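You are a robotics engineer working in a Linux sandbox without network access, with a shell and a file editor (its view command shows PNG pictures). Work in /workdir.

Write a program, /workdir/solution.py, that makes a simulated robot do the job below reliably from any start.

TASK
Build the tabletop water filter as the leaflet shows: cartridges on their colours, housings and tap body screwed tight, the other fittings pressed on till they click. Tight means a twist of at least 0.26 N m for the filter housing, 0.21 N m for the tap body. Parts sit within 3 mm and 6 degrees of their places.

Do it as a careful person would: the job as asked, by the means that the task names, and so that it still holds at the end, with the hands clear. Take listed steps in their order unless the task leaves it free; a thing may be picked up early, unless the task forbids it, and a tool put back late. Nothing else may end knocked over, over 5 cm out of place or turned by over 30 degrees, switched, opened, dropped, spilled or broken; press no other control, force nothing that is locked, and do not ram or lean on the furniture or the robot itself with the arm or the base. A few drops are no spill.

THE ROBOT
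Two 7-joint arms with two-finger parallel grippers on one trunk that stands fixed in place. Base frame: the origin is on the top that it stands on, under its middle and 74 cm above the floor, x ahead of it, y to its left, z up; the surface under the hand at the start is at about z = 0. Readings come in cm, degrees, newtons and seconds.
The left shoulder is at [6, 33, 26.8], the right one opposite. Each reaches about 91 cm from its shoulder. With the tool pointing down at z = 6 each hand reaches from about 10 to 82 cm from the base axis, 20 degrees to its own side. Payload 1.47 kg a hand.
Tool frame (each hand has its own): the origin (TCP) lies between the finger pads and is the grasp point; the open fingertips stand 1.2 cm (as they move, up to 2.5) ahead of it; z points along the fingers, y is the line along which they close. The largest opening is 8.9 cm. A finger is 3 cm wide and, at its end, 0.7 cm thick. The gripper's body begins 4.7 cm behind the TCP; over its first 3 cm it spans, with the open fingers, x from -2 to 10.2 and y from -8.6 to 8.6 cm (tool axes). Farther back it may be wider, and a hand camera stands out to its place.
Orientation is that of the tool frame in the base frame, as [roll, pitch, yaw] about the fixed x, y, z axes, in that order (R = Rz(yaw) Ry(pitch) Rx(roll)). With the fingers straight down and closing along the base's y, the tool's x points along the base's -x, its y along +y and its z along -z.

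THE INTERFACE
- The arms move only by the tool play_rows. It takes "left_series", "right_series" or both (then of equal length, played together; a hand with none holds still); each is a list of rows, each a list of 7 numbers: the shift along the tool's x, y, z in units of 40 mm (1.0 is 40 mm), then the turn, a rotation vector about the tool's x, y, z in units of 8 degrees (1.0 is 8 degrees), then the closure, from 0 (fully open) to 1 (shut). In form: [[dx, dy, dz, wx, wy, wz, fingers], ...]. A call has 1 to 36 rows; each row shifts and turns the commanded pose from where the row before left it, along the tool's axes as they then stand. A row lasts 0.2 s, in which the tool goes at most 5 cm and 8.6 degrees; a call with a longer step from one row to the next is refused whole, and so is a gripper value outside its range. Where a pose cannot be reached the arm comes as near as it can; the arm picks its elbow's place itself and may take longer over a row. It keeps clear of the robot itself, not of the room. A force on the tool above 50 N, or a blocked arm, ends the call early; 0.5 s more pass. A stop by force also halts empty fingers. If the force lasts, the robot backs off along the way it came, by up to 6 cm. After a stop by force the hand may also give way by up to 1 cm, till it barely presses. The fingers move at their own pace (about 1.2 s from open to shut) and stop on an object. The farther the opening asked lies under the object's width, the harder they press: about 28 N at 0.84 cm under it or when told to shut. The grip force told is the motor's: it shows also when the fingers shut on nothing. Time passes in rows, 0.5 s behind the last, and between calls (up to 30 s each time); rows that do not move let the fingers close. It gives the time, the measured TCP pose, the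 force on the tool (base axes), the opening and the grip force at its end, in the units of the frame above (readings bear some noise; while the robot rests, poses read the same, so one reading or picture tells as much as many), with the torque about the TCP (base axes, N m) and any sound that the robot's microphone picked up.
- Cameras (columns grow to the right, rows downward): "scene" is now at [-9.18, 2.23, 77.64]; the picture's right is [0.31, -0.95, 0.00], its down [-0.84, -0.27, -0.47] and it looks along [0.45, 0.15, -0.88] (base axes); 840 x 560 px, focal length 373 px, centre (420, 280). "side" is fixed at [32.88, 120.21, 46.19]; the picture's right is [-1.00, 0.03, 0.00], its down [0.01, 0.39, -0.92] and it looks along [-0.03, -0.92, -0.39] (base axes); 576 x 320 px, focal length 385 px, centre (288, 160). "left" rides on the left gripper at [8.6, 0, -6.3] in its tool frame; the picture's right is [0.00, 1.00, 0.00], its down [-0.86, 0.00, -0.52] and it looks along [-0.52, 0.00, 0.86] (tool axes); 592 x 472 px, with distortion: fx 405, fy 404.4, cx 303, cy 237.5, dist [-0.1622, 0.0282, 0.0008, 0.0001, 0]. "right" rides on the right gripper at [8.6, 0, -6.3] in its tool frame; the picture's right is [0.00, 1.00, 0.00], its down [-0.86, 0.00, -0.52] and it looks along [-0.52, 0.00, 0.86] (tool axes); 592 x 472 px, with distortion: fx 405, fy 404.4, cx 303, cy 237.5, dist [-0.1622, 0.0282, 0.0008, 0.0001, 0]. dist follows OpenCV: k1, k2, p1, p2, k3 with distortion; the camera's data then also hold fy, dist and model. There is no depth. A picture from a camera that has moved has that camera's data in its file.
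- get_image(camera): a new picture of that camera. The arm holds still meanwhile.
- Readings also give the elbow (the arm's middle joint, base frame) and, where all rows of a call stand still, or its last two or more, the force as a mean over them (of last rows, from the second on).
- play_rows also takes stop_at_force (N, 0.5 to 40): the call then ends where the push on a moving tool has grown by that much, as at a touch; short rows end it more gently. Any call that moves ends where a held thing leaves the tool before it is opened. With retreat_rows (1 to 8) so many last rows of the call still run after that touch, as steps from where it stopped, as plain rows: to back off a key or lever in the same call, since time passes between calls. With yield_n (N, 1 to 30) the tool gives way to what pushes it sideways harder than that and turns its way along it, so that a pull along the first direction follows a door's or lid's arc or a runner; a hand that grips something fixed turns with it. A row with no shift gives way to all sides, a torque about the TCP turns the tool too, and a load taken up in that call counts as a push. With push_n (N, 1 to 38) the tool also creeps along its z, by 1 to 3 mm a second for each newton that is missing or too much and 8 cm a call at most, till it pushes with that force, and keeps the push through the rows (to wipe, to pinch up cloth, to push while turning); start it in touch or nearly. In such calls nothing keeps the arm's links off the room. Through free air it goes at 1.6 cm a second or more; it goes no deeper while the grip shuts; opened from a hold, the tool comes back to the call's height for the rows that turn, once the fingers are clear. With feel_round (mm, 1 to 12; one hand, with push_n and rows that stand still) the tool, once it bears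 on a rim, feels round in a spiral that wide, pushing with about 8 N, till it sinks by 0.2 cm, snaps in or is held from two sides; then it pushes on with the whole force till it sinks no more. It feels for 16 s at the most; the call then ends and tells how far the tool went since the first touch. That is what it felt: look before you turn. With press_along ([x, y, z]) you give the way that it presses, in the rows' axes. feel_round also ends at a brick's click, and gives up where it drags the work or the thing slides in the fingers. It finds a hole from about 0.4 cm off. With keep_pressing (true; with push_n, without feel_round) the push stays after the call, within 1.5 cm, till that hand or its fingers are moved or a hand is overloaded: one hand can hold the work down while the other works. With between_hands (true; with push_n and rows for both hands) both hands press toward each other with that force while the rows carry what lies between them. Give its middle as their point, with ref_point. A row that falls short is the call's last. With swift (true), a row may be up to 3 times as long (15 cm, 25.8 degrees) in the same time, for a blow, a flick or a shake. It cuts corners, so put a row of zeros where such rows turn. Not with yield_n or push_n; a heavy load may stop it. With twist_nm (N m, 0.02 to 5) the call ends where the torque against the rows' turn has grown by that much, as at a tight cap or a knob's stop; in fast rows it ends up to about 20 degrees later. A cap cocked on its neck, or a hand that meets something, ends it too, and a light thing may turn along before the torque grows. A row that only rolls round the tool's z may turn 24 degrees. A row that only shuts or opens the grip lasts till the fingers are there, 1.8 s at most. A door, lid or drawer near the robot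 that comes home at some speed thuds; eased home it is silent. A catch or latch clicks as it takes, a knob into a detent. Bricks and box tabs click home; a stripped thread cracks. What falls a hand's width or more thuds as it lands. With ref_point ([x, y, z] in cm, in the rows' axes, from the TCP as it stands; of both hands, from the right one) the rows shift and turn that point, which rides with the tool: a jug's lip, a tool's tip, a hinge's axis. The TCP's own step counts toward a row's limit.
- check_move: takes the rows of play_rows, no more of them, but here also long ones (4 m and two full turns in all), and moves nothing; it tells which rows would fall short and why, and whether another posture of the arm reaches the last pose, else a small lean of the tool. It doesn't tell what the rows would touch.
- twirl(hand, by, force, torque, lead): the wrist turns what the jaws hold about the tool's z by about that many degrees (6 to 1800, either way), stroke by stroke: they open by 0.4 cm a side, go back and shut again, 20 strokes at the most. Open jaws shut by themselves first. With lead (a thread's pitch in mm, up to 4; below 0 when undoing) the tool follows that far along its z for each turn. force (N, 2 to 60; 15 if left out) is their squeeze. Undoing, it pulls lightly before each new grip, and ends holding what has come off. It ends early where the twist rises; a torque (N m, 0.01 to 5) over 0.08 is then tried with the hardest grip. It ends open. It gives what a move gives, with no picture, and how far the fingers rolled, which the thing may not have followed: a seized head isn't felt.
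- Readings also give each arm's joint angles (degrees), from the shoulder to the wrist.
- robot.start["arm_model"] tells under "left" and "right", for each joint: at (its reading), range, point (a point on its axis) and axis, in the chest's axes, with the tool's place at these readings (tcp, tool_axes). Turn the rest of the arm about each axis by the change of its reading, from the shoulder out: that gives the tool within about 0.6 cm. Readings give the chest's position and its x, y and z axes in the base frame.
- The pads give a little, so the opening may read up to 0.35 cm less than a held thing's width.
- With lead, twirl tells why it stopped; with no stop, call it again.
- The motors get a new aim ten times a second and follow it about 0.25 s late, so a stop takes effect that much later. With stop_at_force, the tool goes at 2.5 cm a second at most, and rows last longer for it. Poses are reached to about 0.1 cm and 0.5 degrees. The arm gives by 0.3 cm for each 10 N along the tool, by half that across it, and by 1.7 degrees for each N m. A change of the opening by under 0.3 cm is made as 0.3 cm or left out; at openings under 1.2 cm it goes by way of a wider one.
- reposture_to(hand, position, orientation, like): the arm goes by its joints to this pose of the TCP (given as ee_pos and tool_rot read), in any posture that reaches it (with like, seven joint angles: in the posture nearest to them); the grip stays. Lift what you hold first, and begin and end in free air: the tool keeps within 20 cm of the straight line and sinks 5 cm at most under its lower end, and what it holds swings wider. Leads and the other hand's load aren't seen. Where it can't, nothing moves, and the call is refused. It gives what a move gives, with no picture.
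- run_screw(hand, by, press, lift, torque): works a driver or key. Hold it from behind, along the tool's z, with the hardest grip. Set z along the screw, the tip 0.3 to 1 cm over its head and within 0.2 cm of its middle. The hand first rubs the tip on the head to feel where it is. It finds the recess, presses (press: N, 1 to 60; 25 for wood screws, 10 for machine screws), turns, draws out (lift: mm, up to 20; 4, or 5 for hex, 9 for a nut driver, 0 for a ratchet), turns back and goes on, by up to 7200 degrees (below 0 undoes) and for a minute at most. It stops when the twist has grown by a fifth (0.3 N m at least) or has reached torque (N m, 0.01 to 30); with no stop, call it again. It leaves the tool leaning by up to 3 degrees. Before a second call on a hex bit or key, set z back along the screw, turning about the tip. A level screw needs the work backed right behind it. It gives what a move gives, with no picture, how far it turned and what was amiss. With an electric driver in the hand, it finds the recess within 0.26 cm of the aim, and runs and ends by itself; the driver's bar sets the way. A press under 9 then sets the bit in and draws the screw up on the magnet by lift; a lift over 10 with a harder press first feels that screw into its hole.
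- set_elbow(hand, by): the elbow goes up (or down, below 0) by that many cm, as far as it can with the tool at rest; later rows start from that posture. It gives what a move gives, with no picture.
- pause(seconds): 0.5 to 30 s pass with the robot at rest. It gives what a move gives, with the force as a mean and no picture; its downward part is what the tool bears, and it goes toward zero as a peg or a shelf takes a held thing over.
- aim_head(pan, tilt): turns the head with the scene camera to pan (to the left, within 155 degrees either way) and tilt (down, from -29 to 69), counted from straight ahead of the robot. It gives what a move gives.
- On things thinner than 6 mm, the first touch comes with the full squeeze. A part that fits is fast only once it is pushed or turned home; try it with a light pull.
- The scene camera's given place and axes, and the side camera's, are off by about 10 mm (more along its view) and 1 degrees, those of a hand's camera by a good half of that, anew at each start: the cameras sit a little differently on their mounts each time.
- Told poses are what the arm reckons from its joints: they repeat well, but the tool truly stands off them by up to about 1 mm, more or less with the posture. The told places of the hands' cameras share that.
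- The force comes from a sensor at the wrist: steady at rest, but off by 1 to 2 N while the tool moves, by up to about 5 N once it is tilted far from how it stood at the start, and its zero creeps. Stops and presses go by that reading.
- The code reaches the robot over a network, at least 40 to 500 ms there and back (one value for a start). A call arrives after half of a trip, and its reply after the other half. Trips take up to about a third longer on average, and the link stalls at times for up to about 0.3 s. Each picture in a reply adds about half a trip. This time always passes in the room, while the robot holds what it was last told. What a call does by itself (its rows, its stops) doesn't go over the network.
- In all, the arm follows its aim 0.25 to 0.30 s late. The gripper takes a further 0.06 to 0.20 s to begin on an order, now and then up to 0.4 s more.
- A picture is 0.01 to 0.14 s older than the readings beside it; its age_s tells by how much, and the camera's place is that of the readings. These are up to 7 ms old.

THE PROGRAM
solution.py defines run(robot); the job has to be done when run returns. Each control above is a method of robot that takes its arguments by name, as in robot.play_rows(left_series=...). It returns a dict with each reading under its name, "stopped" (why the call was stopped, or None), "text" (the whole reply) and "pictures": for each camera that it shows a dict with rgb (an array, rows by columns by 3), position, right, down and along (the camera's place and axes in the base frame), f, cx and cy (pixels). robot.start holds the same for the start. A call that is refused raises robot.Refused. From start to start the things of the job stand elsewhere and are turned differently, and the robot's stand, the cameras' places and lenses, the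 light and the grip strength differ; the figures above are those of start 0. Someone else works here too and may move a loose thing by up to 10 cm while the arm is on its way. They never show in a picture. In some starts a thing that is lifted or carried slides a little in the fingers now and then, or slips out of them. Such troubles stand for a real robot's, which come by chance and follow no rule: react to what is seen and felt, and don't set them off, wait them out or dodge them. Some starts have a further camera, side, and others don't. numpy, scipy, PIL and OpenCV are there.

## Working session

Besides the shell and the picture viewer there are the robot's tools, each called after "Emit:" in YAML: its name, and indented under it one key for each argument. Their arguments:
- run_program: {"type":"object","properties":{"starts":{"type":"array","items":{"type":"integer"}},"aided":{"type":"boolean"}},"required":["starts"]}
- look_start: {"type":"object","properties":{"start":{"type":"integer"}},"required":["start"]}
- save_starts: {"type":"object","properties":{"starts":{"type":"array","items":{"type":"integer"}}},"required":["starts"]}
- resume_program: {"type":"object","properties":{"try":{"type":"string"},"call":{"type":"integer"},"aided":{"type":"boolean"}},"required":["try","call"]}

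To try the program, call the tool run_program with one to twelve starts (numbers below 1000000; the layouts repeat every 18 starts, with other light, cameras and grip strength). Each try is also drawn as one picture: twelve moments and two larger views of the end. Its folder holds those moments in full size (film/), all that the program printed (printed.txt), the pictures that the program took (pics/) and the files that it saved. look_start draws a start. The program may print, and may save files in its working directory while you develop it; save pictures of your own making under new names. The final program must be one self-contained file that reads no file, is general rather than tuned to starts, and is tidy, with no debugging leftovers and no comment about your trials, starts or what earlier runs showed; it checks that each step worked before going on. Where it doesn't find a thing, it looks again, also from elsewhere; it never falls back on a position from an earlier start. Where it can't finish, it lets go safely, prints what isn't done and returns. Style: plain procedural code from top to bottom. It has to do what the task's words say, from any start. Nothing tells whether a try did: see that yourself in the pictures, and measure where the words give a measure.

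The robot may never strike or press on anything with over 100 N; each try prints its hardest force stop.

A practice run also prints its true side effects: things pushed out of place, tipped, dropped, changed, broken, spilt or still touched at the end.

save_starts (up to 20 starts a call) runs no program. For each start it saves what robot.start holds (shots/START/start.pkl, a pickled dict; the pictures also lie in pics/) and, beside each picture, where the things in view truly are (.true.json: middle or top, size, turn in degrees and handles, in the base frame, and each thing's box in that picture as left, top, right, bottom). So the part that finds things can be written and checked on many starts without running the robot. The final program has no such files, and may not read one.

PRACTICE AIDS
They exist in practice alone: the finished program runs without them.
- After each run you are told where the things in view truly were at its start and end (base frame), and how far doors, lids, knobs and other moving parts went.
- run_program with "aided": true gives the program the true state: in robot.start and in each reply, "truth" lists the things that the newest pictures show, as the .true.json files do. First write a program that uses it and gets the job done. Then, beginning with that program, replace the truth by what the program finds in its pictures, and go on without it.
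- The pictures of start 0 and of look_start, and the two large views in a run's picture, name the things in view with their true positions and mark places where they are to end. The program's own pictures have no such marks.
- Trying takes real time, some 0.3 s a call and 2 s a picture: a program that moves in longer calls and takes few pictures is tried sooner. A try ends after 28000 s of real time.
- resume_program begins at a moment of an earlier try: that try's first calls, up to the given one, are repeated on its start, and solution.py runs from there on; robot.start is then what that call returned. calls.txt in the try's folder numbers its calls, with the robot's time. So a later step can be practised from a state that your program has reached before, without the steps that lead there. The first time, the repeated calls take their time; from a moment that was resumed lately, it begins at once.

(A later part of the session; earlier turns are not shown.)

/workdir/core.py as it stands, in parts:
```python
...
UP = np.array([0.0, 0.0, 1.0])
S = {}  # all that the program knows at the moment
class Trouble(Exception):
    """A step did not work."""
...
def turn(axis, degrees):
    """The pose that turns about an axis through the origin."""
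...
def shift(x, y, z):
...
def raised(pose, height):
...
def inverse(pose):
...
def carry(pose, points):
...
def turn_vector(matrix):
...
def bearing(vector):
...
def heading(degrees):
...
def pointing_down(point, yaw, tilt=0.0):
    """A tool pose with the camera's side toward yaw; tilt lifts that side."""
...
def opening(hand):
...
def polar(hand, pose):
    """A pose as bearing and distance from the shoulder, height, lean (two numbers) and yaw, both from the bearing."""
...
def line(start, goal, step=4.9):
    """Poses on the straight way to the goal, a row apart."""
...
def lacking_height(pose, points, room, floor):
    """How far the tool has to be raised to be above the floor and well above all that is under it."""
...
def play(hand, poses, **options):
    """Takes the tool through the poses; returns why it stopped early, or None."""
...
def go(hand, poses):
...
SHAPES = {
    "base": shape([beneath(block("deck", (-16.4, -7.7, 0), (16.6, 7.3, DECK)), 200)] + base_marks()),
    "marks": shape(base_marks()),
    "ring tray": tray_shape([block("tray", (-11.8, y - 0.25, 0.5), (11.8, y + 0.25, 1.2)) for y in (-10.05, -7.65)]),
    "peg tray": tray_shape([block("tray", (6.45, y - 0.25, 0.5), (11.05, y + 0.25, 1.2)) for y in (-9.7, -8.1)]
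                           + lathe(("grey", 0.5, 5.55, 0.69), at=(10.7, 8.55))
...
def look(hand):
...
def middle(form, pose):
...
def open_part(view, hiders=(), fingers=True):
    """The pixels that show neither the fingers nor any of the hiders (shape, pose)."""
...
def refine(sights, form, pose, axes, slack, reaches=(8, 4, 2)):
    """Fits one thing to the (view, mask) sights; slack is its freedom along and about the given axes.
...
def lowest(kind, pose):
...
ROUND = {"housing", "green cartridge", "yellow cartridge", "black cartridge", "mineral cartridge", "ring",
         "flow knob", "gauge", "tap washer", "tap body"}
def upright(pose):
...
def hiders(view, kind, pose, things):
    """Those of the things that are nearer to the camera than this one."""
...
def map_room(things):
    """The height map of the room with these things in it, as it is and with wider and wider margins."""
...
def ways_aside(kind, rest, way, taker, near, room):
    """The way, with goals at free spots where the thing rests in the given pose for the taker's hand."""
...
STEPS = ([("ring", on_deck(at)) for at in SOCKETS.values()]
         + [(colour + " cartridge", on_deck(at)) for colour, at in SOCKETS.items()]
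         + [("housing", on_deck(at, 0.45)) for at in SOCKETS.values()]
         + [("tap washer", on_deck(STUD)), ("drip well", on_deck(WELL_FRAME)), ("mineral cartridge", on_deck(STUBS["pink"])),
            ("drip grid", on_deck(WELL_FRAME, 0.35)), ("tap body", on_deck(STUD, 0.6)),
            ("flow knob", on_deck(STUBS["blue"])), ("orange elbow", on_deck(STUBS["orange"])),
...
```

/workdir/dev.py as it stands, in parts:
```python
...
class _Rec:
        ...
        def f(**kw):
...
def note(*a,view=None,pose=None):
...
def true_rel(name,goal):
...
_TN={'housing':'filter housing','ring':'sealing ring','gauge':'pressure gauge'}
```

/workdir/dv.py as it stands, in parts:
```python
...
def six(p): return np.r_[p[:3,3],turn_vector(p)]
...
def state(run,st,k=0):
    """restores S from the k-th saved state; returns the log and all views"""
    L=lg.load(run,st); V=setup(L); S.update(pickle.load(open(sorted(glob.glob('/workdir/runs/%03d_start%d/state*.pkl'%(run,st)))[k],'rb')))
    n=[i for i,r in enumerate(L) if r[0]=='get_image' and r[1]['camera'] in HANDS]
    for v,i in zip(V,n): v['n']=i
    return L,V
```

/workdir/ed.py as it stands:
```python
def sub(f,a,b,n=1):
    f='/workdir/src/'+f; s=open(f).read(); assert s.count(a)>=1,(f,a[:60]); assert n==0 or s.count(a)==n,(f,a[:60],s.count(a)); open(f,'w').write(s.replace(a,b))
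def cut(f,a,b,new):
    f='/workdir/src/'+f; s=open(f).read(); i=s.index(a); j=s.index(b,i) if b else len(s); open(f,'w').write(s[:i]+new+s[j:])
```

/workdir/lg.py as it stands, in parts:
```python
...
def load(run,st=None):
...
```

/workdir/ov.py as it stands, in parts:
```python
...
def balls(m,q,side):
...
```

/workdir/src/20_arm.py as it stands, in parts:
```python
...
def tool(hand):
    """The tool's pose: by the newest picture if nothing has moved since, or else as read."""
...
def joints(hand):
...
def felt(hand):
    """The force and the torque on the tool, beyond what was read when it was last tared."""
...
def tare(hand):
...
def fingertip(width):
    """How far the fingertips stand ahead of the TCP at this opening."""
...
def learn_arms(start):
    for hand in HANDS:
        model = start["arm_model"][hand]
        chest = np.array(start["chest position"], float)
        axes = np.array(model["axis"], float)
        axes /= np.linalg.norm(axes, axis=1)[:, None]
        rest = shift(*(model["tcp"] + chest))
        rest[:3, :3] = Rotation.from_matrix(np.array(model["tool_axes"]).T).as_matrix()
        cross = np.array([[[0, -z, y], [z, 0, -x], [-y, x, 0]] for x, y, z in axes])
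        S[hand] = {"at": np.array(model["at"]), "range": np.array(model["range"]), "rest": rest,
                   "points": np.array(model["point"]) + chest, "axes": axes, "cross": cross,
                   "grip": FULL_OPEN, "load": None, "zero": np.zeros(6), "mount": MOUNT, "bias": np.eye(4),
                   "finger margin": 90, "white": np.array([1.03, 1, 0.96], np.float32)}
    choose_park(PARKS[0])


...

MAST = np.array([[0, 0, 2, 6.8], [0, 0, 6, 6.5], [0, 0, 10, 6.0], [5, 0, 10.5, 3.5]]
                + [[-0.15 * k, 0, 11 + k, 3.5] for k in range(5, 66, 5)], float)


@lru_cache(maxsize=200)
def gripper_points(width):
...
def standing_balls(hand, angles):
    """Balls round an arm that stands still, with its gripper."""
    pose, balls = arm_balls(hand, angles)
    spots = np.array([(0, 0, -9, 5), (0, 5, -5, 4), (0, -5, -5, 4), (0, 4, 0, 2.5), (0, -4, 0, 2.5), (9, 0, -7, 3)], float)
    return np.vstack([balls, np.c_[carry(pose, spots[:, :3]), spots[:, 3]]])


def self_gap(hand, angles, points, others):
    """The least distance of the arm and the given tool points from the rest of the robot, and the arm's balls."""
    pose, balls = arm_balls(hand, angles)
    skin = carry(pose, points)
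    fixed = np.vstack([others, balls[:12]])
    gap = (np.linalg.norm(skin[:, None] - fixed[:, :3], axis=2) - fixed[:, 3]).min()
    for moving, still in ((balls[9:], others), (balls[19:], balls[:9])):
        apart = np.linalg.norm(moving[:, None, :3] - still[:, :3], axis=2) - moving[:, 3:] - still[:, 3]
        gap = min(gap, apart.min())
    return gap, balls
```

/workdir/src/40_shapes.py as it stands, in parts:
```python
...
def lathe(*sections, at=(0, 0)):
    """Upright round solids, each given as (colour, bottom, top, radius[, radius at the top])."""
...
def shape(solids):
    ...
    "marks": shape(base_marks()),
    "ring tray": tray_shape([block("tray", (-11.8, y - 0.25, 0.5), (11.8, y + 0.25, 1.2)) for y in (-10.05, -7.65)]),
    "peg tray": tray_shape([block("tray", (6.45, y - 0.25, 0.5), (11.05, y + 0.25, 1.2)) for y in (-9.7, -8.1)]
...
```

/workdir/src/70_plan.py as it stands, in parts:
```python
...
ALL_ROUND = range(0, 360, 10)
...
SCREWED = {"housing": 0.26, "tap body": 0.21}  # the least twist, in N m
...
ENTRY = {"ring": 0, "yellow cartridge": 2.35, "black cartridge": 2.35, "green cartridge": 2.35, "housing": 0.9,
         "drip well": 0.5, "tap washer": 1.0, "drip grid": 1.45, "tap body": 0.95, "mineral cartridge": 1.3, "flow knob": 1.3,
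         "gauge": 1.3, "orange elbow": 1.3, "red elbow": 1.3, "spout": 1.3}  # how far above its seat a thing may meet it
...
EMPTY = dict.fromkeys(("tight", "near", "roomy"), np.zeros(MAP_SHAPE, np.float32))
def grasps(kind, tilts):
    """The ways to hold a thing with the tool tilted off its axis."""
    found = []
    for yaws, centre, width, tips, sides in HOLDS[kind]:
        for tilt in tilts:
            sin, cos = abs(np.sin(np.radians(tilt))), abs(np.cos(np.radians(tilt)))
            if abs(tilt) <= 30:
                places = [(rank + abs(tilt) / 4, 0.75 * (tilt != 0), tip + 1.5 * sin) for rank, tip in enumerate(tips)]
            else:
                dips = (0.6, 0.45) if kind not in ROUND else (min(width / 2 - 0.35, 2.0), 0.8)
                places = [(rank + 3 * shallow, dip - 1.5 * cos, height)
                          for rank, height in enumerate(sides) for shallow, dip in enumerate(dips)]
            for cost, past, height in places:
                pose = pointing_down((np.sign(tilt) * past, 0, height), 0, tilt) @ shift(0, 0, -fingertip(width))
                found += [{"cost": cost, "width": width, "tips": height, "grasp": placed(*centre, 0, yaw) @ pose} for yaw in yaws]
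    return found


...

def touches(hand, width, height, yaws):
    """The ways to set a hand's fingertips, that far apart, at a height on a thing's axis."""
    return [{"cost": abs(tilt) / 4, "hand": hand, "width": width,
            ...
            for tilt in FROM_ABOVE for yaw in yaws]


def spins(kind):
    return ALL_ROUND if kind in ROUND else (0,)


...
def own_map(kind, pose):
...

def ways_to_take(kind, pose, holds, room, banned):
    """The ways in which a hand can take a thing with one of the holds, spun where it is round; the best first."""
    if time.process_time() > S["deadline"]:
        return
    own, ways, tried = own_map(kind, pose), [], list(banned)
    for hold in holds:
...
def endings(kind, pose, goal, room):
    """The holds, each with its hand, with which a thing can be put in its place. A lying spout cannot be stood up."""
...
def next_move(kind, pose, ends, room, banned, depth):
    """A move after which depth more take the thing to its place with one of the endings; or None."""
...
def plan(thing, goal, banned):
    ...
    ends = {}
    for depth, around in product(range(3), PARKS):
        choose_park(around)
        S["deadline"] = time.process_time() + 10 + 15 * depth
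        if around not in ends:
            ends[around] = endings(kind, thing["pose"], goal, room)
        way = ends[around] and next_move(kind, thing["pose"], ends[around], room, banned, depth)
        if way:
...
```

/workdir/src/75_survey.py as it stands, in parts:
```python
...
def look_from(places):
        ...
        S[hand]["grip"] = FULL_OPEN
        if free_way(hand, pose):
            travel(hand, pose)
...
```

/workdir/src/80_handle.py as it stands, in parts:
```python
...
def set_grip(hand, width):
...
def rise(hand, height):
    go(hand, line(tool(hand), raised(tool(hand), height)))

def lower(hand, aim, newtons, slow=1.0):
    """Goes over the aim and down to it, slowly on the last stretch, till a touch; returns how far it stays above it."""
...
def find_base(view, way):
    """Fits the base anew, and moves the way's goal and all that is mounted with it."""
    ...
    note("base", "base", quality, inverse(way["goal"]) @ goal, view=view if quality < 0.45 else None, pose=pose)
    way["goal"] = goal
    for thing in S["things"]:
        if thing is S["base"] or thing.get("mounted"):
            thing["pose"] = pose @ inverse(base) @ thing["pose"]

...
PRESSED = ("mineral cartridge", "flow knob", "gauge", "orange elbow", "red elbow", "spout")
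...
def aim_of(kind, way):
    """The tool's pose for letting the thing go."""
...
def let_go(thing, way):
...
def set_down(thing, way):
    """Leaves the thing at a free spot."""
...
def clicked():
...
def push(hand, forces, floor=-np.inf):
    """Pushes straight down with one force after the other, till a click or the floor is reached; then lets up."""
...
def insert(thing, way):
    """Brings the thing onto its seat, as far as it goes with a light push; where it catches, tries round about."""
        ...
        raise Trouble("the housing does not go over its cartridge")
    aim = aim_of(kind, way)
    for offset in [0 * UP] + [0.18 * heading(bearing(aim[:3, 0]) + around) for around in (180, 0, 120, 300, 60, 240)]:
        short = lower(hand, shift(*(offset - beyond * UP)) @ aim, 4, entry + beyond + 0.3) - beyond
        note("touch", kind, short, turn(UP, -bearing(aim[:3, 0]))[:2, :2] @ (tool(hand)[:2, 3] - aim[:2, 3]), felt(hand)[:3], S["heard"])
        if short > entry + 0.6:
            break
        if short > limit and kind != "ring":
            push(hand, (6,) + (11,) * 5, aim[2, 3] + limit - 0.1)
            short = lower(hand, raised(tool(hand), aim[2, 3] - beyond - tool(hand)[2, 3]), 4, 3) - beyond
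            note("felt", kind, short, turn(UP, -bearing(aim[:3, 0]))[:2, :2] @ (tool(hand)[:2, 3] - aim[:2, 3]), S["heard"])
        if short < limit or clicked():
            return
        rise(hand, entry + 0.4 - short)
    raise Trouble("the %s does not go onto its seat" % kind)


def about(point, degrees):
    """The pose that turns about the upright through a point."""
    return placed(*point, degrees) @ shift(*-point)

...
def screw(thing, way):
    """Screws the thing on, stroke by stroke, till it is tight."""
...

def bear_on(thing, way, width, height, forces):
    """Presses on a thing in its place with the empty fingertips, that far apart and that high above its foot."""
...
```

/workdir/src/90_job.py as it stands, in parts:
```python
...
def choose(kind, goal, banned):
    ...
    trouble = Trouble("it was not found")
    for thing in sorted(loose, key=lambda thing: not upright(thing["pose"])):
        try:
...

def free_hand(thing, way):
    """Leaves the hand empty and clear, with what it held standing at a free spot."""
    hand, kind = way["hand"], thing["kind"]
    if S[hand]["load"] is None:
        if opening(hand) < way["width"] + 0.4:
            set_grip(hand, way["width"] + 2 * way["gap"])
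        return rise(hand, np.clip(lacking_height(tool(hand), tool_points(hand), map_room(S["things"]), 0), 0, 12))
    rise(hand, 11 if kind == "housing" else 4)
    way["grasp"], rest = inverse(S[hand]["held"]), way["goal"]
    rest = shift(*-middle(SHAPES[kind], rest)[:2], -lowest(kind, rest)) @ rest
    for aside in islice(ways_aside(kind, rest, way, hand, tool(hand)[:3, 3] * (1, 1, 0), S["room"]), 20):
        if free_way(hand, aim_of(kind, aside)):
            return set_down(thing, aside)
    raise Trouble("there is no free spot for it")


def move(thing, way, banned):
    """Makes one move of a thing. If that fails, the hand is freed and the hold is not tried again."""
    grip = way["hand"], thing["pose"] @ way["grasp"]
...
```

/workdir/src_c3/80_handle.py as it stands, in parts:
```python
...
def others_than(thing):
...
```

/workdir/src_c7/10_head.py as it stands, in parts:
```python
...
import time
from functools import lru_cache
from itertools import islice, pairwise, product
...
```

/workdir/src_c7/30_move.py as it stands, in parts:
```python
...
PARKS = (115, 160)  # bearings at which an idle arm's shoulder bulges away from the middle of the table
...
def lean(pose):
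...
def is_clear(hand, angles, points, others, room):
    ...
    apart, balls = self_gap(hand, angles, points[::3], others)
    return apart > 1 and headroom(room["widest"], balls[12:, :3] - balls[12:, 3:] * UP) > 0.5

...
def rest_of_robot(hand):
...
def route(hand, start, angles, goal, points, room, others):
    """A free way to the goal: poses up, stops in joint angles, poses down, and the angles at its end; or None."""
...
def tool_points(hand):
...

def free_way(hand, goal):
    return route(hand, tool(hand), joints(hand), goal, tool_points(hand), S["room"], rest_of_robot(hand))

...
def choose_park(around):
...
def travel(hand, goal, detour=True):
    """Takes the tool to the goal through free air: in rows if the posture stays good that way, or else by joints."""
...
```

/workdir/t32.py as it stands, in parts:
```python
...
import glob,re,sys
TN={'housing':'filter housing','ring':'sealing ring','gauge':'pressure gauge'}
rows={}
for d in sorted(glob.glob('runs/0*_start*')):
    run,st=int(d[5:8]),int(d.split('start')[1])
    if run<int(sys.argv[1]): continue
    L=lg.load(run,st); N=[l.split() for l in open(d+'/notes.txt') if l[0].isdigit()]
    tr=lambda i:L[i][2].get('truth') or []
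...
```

```bash
cd /workdir && cp -r src src_c8 && cat > e1.py <<'E'
from ed import *
# margins
sub('20_arm.py','''MAST = np.array([[0, 0, 2, 6.8], [0, 0, 6, 6.5], [0, 0, 10, 6.0], [5, 0, 10.5, 3.5]]
                + [[-0.15 * k, 0, 11 + k, 3.5] for k in range(5, 66, 5)], float)''',
'''MARGINS = (3.5, 2.0, -2.0)  # to keep from the rest of the robot: by choice, at need, and to get out of a tight spot
MAST = np.array([[0, 0, 2, 4.3], [0, 0, 6, 4.0], [0, 0, 10, 3.5], [5, 0, 10.5, 1.0]]
                + [[-0.15 * k, 0, 11 + k, 1.0] for k in range(5, 66, 5)], float)  # these balls are 2.5 too small''')
sub('20_arm.py','''    for moving, still in ((balls[9:], others), (balls[19:], balls[:9])):''','''    for moving, still in ((balls[9:], others), (balls[19:], balls[:9] - (0, 0, 0, 2.5))):''')
sub('20_arm.py','''    choose_park(PARKS[0])''','''    S["margin"] = MARGINS[0]
    choose_park(PARKS[0])''')
sub('30_move.py','return apart > 1 and','return apart > S["margin"] and')
sub('30_move.py','''def free_way(hand, goal):
    return route(hand, tool(hand), joints(hand), goal, tool_points(hand), S["room"], rest_of_robot(hand))''',
'''def free_way(hand, goal, margins=MARGINS):
    """A route from where the arm is, with the first of the margins that allows one."""
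    for S["margin"] in margins:
        way = route(hand, tool(hand), joints(hand), goal, tool_points(hand), S["room"], rest_of_robot(hand))
        if way:
            return way
    return None''')
sub('70_plan.py','''    for depth, around in product(range(3), PARKS):
        choose_park(around)
        S["deadline"] = time.process_time() + 10 + 15 * depth
        if around not in ends:
            ends[around] = endings(kind, thing["pose"], goal, room)
        way = ends[around] and next_move(kind, thing["pose"], ends[around], room, banned, depth)''',
'''    for margin, depth, around in product(MARGINS[:2], range(3), PARKS):
        choose_park(around)
        S["margin"], S["deadline"] = margin, time.process_time() + 10 + 15 * depth
        if (margin, around) not in ends:
            ends[margin, around] = endings(kind, thing["pose"], goal, room)
        way = ends[margin, around] and next_move(kind, thing["pose"], ends[margin, around], room, banned, depth)''')
sub('70_plan.py','''places = [(rank + abs(tilt) / 4, 0.75 * (tilt != 0), tip + 1.5 * sin) for rank, tip in enumerate(tips)]''',
'''places = [(rank + max(tilt / 5, -tilt / 2.5), 0.75 * (tilt != 0), tip + 1.5 * sin) for rank, tip in enumerate(tips)]''')
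sub('70_plan.py','''"""The ways to hold a thing with the tool tilted off its axis."""''','''"""The ways to hold a thing with the tool tilted off its axis; a lowered camera sees less well."""''')
cut('70_plan.py','def touches(','def spins','''def touches(hand, yaws):
    """The ways to set a hand's shut fingertips on a point."""
    return [{"cost": abs(tilt) / 4, "hand": hand, "width": 0,
             "grasp": pointing_down((0, 0, 0), yaw, tilt) @ shift(1.5 * np.sign(tilt), 0, -fingertip(0))}
            for tilt in FROM_ABOVE for yaw in yaws]


''')
sub('75_survey.py','if free_way(hand, pose):','if free_way(hand, pose, MARGINS[:1]):')
# base
sub('80_handle.py','''    way["goal"] = goal
    for thing in S["things"]:
        if thing is S["base"] or thing.get("mounted"):
            thing["pose"]''','''    way["goal"], S["base"]["pose"] = goal, pose
    for thing in S["things"]:
        if thing.get("mounted"):
            thing["pose"]''')
cut('80_handle.py','    aim = aim_of(kind, way)\n    for offset','def about(','''    aim = aim_of(kind, way)
    for offset in TRIALS:
        offset = turn(UP, bearing(aim[:3, 0]))[:3, :3] @ (*offset, -beyond)
        short = lower(hand, shift(*offset) @ aim, 3.5, entry + beyond + 0.3) - beyond
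        note("touch", kind, short, turn(UP, -bearing(aim[:3, 0]))[:2, :2] @ (tool(hand)[:2, 3] - aim[:2, 3]), felt(hand), S["heard"])
        if short > entry + 0.6:
            break
        for forces in ((6,), (11,) * 4) if kind not in FLIMSY else ((2.5,),):
            if short > limit and not clicked():
                push(hand, forces, aim[2, 3] + limit - 0.1)
                short = lower(hand, raised(tool(hand), aim[2, 3] - beyond - tool(hand)[2, 3]), 3.5, 3) - beyond
                note("felt", kind, short, turn(UP, -bearing(aim[:3, 0]))[:2, :2] @ (tool(hand)[:2, 3] - aim[:2, 3]), S["heard"])
        if short < limit or clicked():
            return
        rise(hand, entry + 0.4 - short)
    raise Trouble("the %s does not go onto its seat" % kind)


''')
sub('80_handle.py','''GIVE = ''','''FLIMSY = ("ring", "tap washer", "drip well", "drip grid")  # a push would tip these in the fingers
TRIALS = ((0, 0), (-0.17, 0), (0.17, 0), (-0.08, 0.15), (0.08, -0.15), (0.08, 0.15), (-0.08, -0.15), (-0.34, 0), (0.34, 0))
GIVE = ''')
cut('80_handle.py','def bear_on(',None,'''def bear_on(thing, way, point, forces):
    """Presses on a point of a thing in its place with the shut fingertips."""
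    hand, kind, S["deadline"] = way["hand"], thing["kind"], np.inf
    holds = touches(hand, spins(kind)[:1] if kind in ROUND else ALL_ROUND)
    for touch in islice(ways_to_take(kind, shift(*point), holds, S["room"], [], EMPTY["near"]), 1):
        aim, S[hand]["grip"] = shift(*point) @ touch["grasp"], 0
        travel(hand, raised(aim, 2.5))
        set_grip(hand, 0)
        tare(hand)
        short = lower(hand, raised(aim, -0.4), 4, 1.8) - 0.4
        note("bear", kind, short, lean(aim))
        push(hand, forces, point[2] - 1.5)
        rise(hand, 7)


def seen_on_seat(view, kind, goal, others):
    """The pose in which a picture shows a thing that was left on its seat: home, too high, or caught on one side."""
    form, height = SHAPES[kind], ENTRY[kind] or 1.25
    sights = [(view, open_part(view, hiders(view, kind, goal, others)))]
    guesses = [goal, raised(goal, 0.6)] + [
        goal @ shift(*(0.15 * heading(side) + height / 2 * UP)) @ turn(heading(side - 90), 10.5 * height)
        for side in range(0, 360, 45) if kind in FLIMSY]
    fits = [refine(sights, form, guess, guess, [0.15, 0.15, 0.3, 2, 2, 8], (10, 6, 4, 2, 2)) for guess in guesses]
    return max(fits, key=lambda fit: fit[1] * (1.1 if fit is fits[0] else 1))[:2]


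def in_place(thing, way):
    """Whether a picture shows the thing in its place; keeps where it is seen."""
    kind, view = thing["kind"], look(way["hand"])
    thing["pose"] = way["goal"]
    find_base(view, way)
    thing["pose"], quality = seen_on_seat(view, kind, way["goal"], others_than(thing))
    off = inverse(way["goal"]) @ thing["pose"]
    note("after", kind, quality, off, "true", true_rel(_TN.get(kind, kind), way["goal"]), view=view, pose=thing["pose"])
    return quality > 0.2 and np.linalg.norm(off[:3, 3]) < 0.35 and np.linalg.norm(turn_vector(off)[:2]) < 3.8


def tamp(thing, way, newtons):
    """Presses down the side on which a ring has caught on its socket."""
    high_side = heading(bearing(-thing["pose"][:3, 2]))
    bear_on(thing, way, way["goal"][:3, 3] + 2.75 * high_side + 1.5 * UP, (newtons,))


def fit(thing, way):
    """Puts the held thing in its place, and makes sure that it is there."""
    hand, kind, S["heard"] = way["hand"], thing["kind"], ""
    insert(thing, way)
    if kind in PRESSED:
        push(hand, (11, 17, 17, 22, 22, 26, 26))
    if kind in SCREWED:
        screw(thing, way)
    let_go(thing, way)
    if kind in PRESSED and kind != "spout" and not clicked():
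        bear_on(thing, way, way["goal"][:3, 3] + SHAPES[kind]["points"][:, 2].max() * UP, (12, 22, 30, 36))
    seated = in_place(thing, way)
    for newtons in (10, 16, 22):
        if kind == "ring" and not seated:
            tamp(thing, way, newtons)
            seated = in_place(thing, way)
    if not (clicked() if kind in PRESSED else seated):
        raise Trouble("the %s does not sit right" % kind)
    thing.update(pose=way["goal"], mounted=True)
''')
sub('70_plan.py','def ways_to_take(kind, pose, holds, room, banned):','def ways_to_take(kind, pose, holds, room, banned, own=None):')
sub('70_plan.py','own, ways, tried = own_map(kind, pose), [], list(banned)','own, ways, tried = own_map(kind, pose) if own is None else own, [], list(banned)')
E
python3 e1.py && python3 build.py && cat > t34.py <<'E'
# in-place fits on recorded pictures
from dv import *
import glob,sys
TN={'housing':'filter housing','ring':'sealing ring','gauge':'pressure gauge'}
for d in sorted(glob.glob('runs/0*_start*')):
    run,st=int(d[5:8]),int(d.split('start')[1])
    if run<int(sys.argv[1]): continue
    N=[l for l in open(d+'/notes.txt') if l[0].isdigit() and ' after ' in l and any(k in l for k in sys.argv[2:])]
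    if not N: continue
    L,V=state(run,st,0); F=sorted(glob.glob(d+'/state*.pkl'))
    for l in N:
        w=l.split(); n=int(w[0]); kind=' '.join(w[3:5]) if w[4][0].isalpha() else w[3]
        S.update(pickle.load(open([f for f in F if int(f[-8:-4])<n][-1],'rb'))); v=[v for v in V if v['n']==n][0]
        way={'goal':S['base']['pose']@STEPS[S['step']][1]}; core.note=lambda *a,**k:None; find_base(v,way); t0=time.process_time()
        p,q=seen_on_seat(v,kind,way['goal'],[t for t in S['things'] if t['kind']!=kind])
        print(run,st,n,kind,'%.2f'%q,six(inverse(way['goal'])@p),l[l.index('true'):].strip(),'%.1fs'%(time.process_time()-t0))
E
python3 t34.py 8 ring well grid washer
```

```text
8 12 48 ring 0.45 [-0.06 -0.02  0.06  1.6   0.18  1.16] true [-0.03 -0.12 -0.10 0 -94.0] 0.2s
8 12 58 ring 0.70 [ 0.01 -0.01  0.82 -1.62  6.86  2.46] true [-0.02 -0.05 -0.30 13.0 -36.0] 0.1s
8 12 68 ring 0.48 [ 0.03  0.08  0.07 -0.97  0.18  1.55] true [0.05 0.02 -0.10 0 -50.0] 0.1s
8 13 121 drip grid 0.46 [-0.03  0.21  0.27 -1.31  0.4   0.11] true [0.33 0.19 -0.10 0 -31.0] 0.1s
8 14 50 ring 0.61 [ 0.02  0.06  0.66 10.79 -5.53  4.83] true [0 -0.12 -0.20 14.0 -175.0] 0.1s
10 19 55 ring 0.62 [-0.03  0.05  0.63  5.25  5.54  0.87] true [0.08 0.05 -0.30 12.0 -64.0] 0.1s
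10 19 60 ring 0.73 [-0.01  0.    0.75  7.18  2.    0.02] true [0.07 -0.03 -0.20 12.0 -65.0] 0.1s
10 19 71 ring 0.62 [-0.02 -0.06  1.   10.72  8.47  1.55] true [0.05 -0.03 -0.20 12.0 -65.0] 0.1s
10 19 72 ring 0.56 [ 0.   -0.08  0.86  5.23  1.72  2.58] true [0.05 -0.03 -0.20 12.0 -65.0] 0.1s
10 19 83 ring 0.63 [-0.07  0.21  0.72  0.71  0.05 -0.07] true [0.04 -0.08 0.40 0 -107.0] 0.1s
10 20 55 ring 0.56 [ -0.06  -0.04   0.66  -8.6  -10.76  -3.26] true [0.07 0 -0.30 13.0 -12.0] 0.1s
10 20 60 ring 0.71 [-0.01 -0.03  0.73 -7.34  3.97  0.68] true [0.07 -0.07 -0.20 13.0 -13.0] 0.1s
10 20 73 ring 0.48 [  0.    -0.11   1.03 -10.65   3.91   0.44] true [0.08 0.05 0.40 13.0 -122.0] 0.1s
10 20 74 ring 0.48 [ 0.01 -0.09  1.12 -8.56  6.98  2.97] true [0.08 0.05 0.40 13.0 -122.0] 0.1s
10 20 85 ring 0.37 [-0.22 -0.06  0.94  1.03 -1.18 -0.25] true [-0.04 0.04 -0.10 10.0 -13.0] 0.1s
10 21 55 ring 0.53 [-0.03  0.01 -0.02 -0.4  -1.6   1.23] true [0.09 0.02 -0.10 0 -131.0] 0.1s
10 21 65 ring 0.56 [ 0.   -0.01 -0.02  0.24 -1.14 -2.77] true [0.03 -0.08 -0.10 0 -152.0] 0.1s
10 21 86 ring 0.62 [ 0.09  0.01  0.08  1.2   1.17 -1.38] true [0.05 -0.06 -0.10 0 -46.0] 0.1s
10 21 248 tap washer 0.70 [ 0.05  0.06 -0.19 -2.01  1.18 -0.42] true [0.04 -0.02 -0.10 0 109.0] 0.1s
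10 21 266 drip well 0.47 [ 0.45 -0.14  0.35  0.21 -5.84  0.02] true [-0.08 -0.43 -0.10 5.00 -91.0] 0.1s
10 21 324 drip grid 0.48 [ 0.27  0.02  0.67 -0.23  2.02  1.31] true [-0.01 0.36 0.80 10.0 -91.0] 0.1s
10 22 58 ring 0.52 [ 0.09 -0.02  0.06  0.51  0.33 -3.32] true [0.16 -0.13 -0.10 0 -68.0] 0.1s
10 22 68 ring 0.61 [ 0.01 -0.02  0.8  -5.79 -2.88  2.73] true [0.15 -0.06 -0.20 14.0 -124.0] 0.1s
10 22 73 ring 0.76 [ 0.04 -0.01  0.71 -8.29 -6.69 -0.57] true [0.14 -0.03 -0.20 14.0 -124.0] 0.1s
10 22 84 ring 0.45 [ 0.05 -0.1   0.72 -2.64  0.23  2.04] true [0.16 -0.05 -0.20 14.0 -124.0] 0.1s
10 22 85 ring 0.49 [  0.05   0.01   1.28  -3.09 -11.18  -0.8 ] true [0.16 -0.04 -0.20 14.0 -124.0] 0.1s
```

```bash
cd /workdir && python3 - <<'E'
from ed import *
sub('80_handle.py','''    sights = [(view, open_part(view, hiders(view, kind, goal, others)))]
    guesses''','''    socket = [(SHAPES["socket"], goal)] if kind == "ring" else []
    sights = [(view, open_part(view, hiders(view, kind, goal, others) + socket))]
    guesses''')
sub('40_shapes.py','''    "ring tray":''','''    "socket": shape(lathe(("white", 0.4, 1.35, 2.3))),
    "ring tray":''')
E
python3 build.py; python3 t34.py 8 ring | grep -vE '10 19 (7|8)|10 20 (7|8)|10 22 8'
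```

```text
8 12 48 ring 0.73 [-0.06 -0.05  0.01 -0.32  0.19 -1.49] true [-0.03 -0.12 -0.10 0 -94.0] 0.1s
8 12 58 ring 0.74 [-0.04 -0.01  0.63 -0.19 12.99  1.64] true [-0.02 -0.05 -0.30 13.0 -36.0] 0.1s
8 12 68 ring 0.72 [ 0.03  0.08  0.02 -0.35 -0.7   0.22] true [0.05 0.02 -0.10 0 -50.0] 0.1s
8 14 50 ring 0.66 [ 0.02  0.09  0.59 13.58 -3.1  -4.21] true [0 -0.12 -0.20 14.0 -175.0] 0.1s
10 19 55 ring 0.76 [-0.03  0.06  0.58  8.31  9.89  0.  ] true [0.08 0.05 -0.30 12.0 -64.0] 0.1s
10 19 60 ring 0.75 [-0.02  0.05  0.58  9.92  7.51 -1.86] true [0.07 -0.03 -0.20 12.0 -65.0] 0.1s
10 20 55 ring 0.66 [ -0.01  -0.02   0.67  -9.07 -10.16  -3.43] true [0.07 0 -0.30 13.0 -12.0] 0.1s
10 20 60 ring 0.73 [ -0.02  -0.04   0.63 -13.21   1.74  -1.71] true [0.07 -0.07 -0.20 13.0 -13.0] 0.1s
10 21 55 ring 0.66 [-0.03  0.02 -0.06 -0.41 -0.61 -1.03] true [0.09 0.02 -0.10 0 -131.0] 0.1s
10 21 65 ring 0.70 [ 0.01 -0.   -0.04 -0.43 -1.2  -0.78] true [0.03 -0.08 -0.10 0 -152.0] 0.1s
10 21 86 ring 0.70 [ 0.08 -0.    0.01  0.42 -0.07  2.12] true [0.05 -0.06 -0.10 0 -46.0] 0.1s
10 22 58 ring 0.72 [ 0.1  -0.02  0.01  0.14 -0.2  -0.22] true [0.16 -0.13 -0.10 0 -68.0] 0.1s
10 22 68 ring 0.72 [  0.03  -0.03   0.67  -9.42 -10.21   2.75] true [0.15 -0.06 -0.20 14.0 -124.0] 0.1s
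10 22 73 ring 0.75 [ 0.04 -0.01  0.71 -9.94 -9.19  0.01] true [0.14 -0.03 -0.20 14.0 -124.0] 0.1s
```

```bash
cd /workdir && cat > e2.py <<'E'
from ed import *
sub('90_job.py','''    for thing in sorted(loose, key=lambda thing: not upright(thing["pose"])):''',
'''    astray = [thing for thing in loose if np.linalg.norm((thing["pose"] - goal)[:2, 3]) < 4]
    for thing in astray or sorted(loose, key=lambda thing: not upright(thing["pose"])):''')
cut('90_job.py','def free_hand(','def move(','''def free_hand(thing, way):
    """Leaves the hand empty and clear, with what it held standing at a free spot."""
    hand, kind = way["hand"], thing["kind"]
    if S[hand]["load"] is None:
        if opening(hand) < way["width"] + 0.4:
            set_grip(hand, way["width"] + 2 * way["gap"])
        return rise(hand, np.clip(lacking_height(tool(hand), tool_points(hand), map_room(S["things"]), 0), 0, 12))
    rise(hand, 11 if kind == "housing" and way["final"] else 4)
    way["grasp"], rest = inverse(S[hand]["held"]), way["goal"]
    rest = shift(*-middle(SHAPES[kind], rest)[:2], -lowest(kind, rest)) @ rest
    for S["margin"] in MARGINS[:2]:
        for aside in list(islice(ways_aside(kind, rest, way, hand, tool(hand)[:3, 3] * (1, 1, 0), S["room"]), 0, 20, 2)):
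            with suppress(Trouble):
                return set_down(thing, aside)
    raise Trouble("there is no free spot for it")


''')
sub('10_head.py','from functools','from contextlib import suppress\nfrom functools')
sub('80_handle.py','    go(hand, line(tool(hand), raised(tool(hand), height)))','    play(hand, line(tool(hand), raised(tool(hand), height)))')
E
python3 e2.py; cat > x/ring.py <<'E'
_aim_of=aim_of
def aim_of(kind,way):
    a=_aim_of(kind,way)
    return shift(*(0.2*heading(90*_ST)))@a if kind=='ring' and way['final'] and S.get('step')==0 else a
_tamp=tamp; _push=push
def tamp(thing,way,newtons):
    global push
    hand=way['hand']; hs=heading(bearing(-thing['pose'][:3,2])); note('TAMP',newtons)
    if newtons==10: return _tamp(thing,way,10)
    if newtons==16:
        def push(hand,forces,floor):
            play(hand,[raised(tool(hand),-0.4)]*2); note('dragA',felt(hand)); play(hand,[shift(*(0.45*hs))@tool(hand)]*3); note('dragB',felt(hand))
        try: return _tamp(thing,way,16)
        finally: push=_push
    for yaw in sorted((bearing(hs),bearing(hs)+180),key=lambda y:abs(polar(hand,pointing_down(way['goal'][:3,3],y))[5])):
        aim=pointing_down(way['goal'][:3,3]+UP*(0.35+fingertip(5.3)),yaw); S[hand]['grip']=6.4
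        travel(hand,raised(aim,3)); set_grip(hand,6.4); note('sq',lower(hand,aim,4)); set_grip(hand,5.2); note('sq',opening(hand),S['reading'][hand+'_gripper_force']); set_grip(hand,6.4); rise(hand,7); break
_fit=fit
def fit(thing,way):
    try: _fit(thing,way)
    except Trouble as e:
        if thing['kind']!='ring' or S[way['hand']]['load'] is not None: raise
        note('GIVEUP ring'); thing.update(pose=way['goal'],mounted=True)
E
cat x/full.py x/ring.py > x/run.py; python3 build.py x/run.py
export OMP_NUM_THREADS=1 && (timeout 550 python3 t10.py 0 1 2 3 4 5 6 7 8 > v/a.txt 2>&1 & timeout 550 python3 t10.py 9 10 11 12 13 14 15 16 17 > v/b.txt 2>&1; wait); cat v/a.txt v/b.txt | cut -c1-330 | sed -E 's/\|(rin|yel|bla|gre|hou|spo|gau) [lr] //g'
```

```text
0 |hou l31/60 l |hou l55/35 l |tap l |dri l |min l45/45 l |dri l15/15 |tap l10/0 l45/45 l@-70 |flo r30/30@-90 |ora r45/45 r |red r16/16 r31/60 l30/30 25s
1 |rin r15/15 |rin l15/15 |rin r15/15 |hou l30/60 l |tap r |dri r15/15 |min r45/45 r |dri r15/15 |tap r@-80 |flo r30/30@50 |ora r31/60 r |red l34/34 l31/60 l[5s] 21s
2 |hou l20/70 l |tap r |dri r |min l46/45 l |dri r15/15 |tap r@-90 |flo r30/30@40 |ora r9/16 r21/70 r |red r4/4 r45/45 r15/15 |gau r15/15 22s
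3 |hou l20/70 l |tap r |dri r15/15 |min r46/45 r[7s] |dri r15/15 |tap r30/60 l@-80 |flo r30/30@40 |ora r4/4 r45/45 l |red r4/4 r31/60 r |gau l15/15 27s
4 |rin r15/15 |rin r15/15 |rin r15/15 |hou l22/70 l |tap r |dri r |min r20/20 r30/60 r[5s] |dri r15/15 |tap r@-100 |flo l30/30@50 |ora l4/4 l31/60 l |red l26/26 l45/45 l |gau r15/15 24s
5 |rin l30/30 |rin r15/15 |hou l30/60 l |tap r15/15 |dri r |min r30/60 r |dri r15/15 |tap r l45/45 l@-80 |flo l30/30@40 |ora r36/36 r31/60 r |red r4/4 r31/60 r |gau l15/15 24s
6 |rin l30/30 |rin r30/30 |hou l30/60 l |tap r15/15 |dri r |min r45/45 r |dri r15/15 |tap r@-90 |flo l30/30@40 |ora FAIL(finds ) |red l19/6 l31/60 l 23s
7 |rin l15/15 |rin l15/15 |rin l15/15 |hou l30/60 l |tap l15/15 |dri l15/15 |min r45/45 r[7s] |dri l15/15 |tap l l30/60 l@-80 |flo r30/30@40 |ora r4/4 r31/60 r |red r21/21 r31/60 r |gau r15/15 28s
8 l30/60 l |tap r |dri r |min r22/20! r30/60 r |dri r15/15 |tap r10/0 r20/70 r@-100 |flo r30/30@80 |ora r21/21 l21/70 l |red r45/45 r 27s
9 |rin l15/15 |rin r15/15 |hou l31/60 l |tap r30/30 |dri r30/30 r |min r r30/60 r[6s] |dri l15/15 |tap r30/60 r@-90 |flo r30/30@50 |ora l31/60 l |red l6/6 l21/70 r 29s
10 |rin l15/15 |hou l45/45 l |hou r41/60 r |tap r15/15 |dri l |min l30/60 l |dri r15/15 |tap r l30/60 l@-80 |flo r30/30@40 |ora r16/16 r31/60 r30/30 |red l6/6 l31/60 l[10s] |gau l15/15 33s
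11 |yel r30/30[14s] |hou l36/60 l |tap r |dri r |min l30/60 l |dri r15/15 |tap l r45/45 r@-100 |flo r30/30@40 |ora r21/70 r |red r16/16 l31/60 l |gau l30/30 37s
12 |rin l30/30 |yel l30/30 |hou FAIL(finds ) |tap l |dri l |min l |dri l15/15 |tap l30/60 l@-80 |flo l30/30@50 |ora r21/70 r |red r21/70 r 17s
13 |rin l15/15 |yel l15/15 |hou l22/70 r |tap l |dri l |min l45/45 l |dri l15/15 |tap l@-80 |flo r30/30@40 |ora l14/14 l21/70 r15/15 |red FAIL(finds ) |gau r15/15 20s
14 |rin l15/15 |hou l30/60 l |tap r |dri r |min r20/70 r |dri r15/15 |tap r45/45 r@-80 |flo r30/30@40 |ora l30/60 r |red r9/16 r45/45 l 17s
15 |rin l30/30 |rin r15/15 |hou l30/60 l |tap r15/15 |dri r30/30 r |min l46/45 l |dri l15/15 |tap l20/70 l@-80 |flo l30/30@50 |ora l4/4 l45/45 l |red l4/4 l45/45 l |gau l15/15 29s
16 |rin l15/15 |rin l15/15 |rin r15/15 |hou l30/60 l |tap r15/15 |dri r15/15 |min l20/20 r30/60 r[6s] |dri r15/15 |tap r20/20 l31/60 l@-80 |flo l30/30@50 |ora l21/21 l31/60 l |red r14/14 l31/60 l |gau l15/15 29s
17 |rin l30/30 |rin r15/15 |bla l15/15 |hou l20/70 l |hou l31/60 l |tap r15/15 |dri r |min r10/0 r20/70 r |dri l15/15 |tap r r20/70 r@-90 |flo r30/30@90 |ora l21/70 l |red r36/36 r21/70 r 27s
```

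```bash
cd /workdir && cat > e3.py <<'E'
from ed import *
cut('20_arm.py','MARGINS = ','@lru_cache','''MARGINS = (2.2, 0, -3)  # extra room from the arms: by choice, at need, and to get out of a tight spot
MAST = np.array([[0, 0, 2, 6.8], [0, 0, 6, 6.5], [0, 0, 10, 6.0], [5, 0, 10.5, 3.5]]
                + [[-0.15 * k, 0, 11 + k, 3.5] for k in range(5, 66, 5)], float)


''')
sub('20_arm.py','balls[:9] - (0, 0, 0, 2.5))):','balls[:9])):')
sub('20_arm.py','''    return np.vstack([balls, np.c_[carry(pose, spots[:, :3]), spots[:, 3]]])''','''    return np.vstack([balls, np.c_[carry(pose, spots[:, :3]), spots[:, 3]]]) + (0, 0, 0, S["margin"])''')
sub('20_arm.py','fixed = np.vstack([others, balls[:12]])','fixed = np.vstack([others, balls[:12] + (0, 0, 0, 0.7 * S["margin"])])')
sub('30_move.py','return apart > S["margin"] and','return apart > 1 + min(S["margin"], 0) and')
E
python3 e3.py; python3 build.py x/run.py
export OMP_NUM_THREADS=1 && (timeout 550 python3 t10.py 0 1 2 3 4 5 6 7 8 > v/a.txt 2>&1 & timeout 550 python3 t10.py 9 10 11 12 13 14 15 16 17 > v/b.txt 2>&1; wait); cat v/a.txt v/b.txt | grep -E 'FAIL|\[[0-9]{2}s|rin [lr]30' | cut -c1-330 | sed -E 's/\|(rin|yel|bla|gre|hou|spo|gau) [lr] //g'
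```

```text
5 |rin l30/30 |rin r15/15 |hou l30/60 l |tap r15/15 |dri r |min r30/60 r |dri r15/15 |tap r l45/45 l@-80 |flo l30/30@40 |ora r36/36 r31/60 r |red r4/4 r31/60 r |gau l15/15 26s
6 |rin r30/30 |rin r30/30 |hou l30/60 l |tap r15/15 |dri r |min r45/45 r |dri r15/15 |tap r@-90 |flo l30/30@40 |ora r34/34 r21/70 r[6s] |red l19/6 l31/60 l 26s
12 |rin l30/30 |yel l15/15 |hou l30/60 r |tap l |dri l |min l |dri l15/15 |tap l30/60 l@-80 |flo l30/30@50 |ora r21/70 r |red r21/70 r 19s
15 |rin l30/30 |rin r15/15 |hou l30/60 l |tap r15/15 |dri r30/30 r |min l46/45 l[5s] |dri l15/15 |tap l20/70 l@-80 |flo l30/30@50 |ora l4/4 l45/45 l |red l4/4 l45/45 l |gau l15/15 30s
17 |rin l30/30 |rin r15/15 |bla l15/15 |hou l20/70 l |hou l31/60 l |tap r15/15 |dri r |min r10/0 r20/70 r |dri l15/15 |tap r r20/70 r@-90 |flo r30/30@90 |ora l21/70 l |red r36/36 r21/70 r 28s
```

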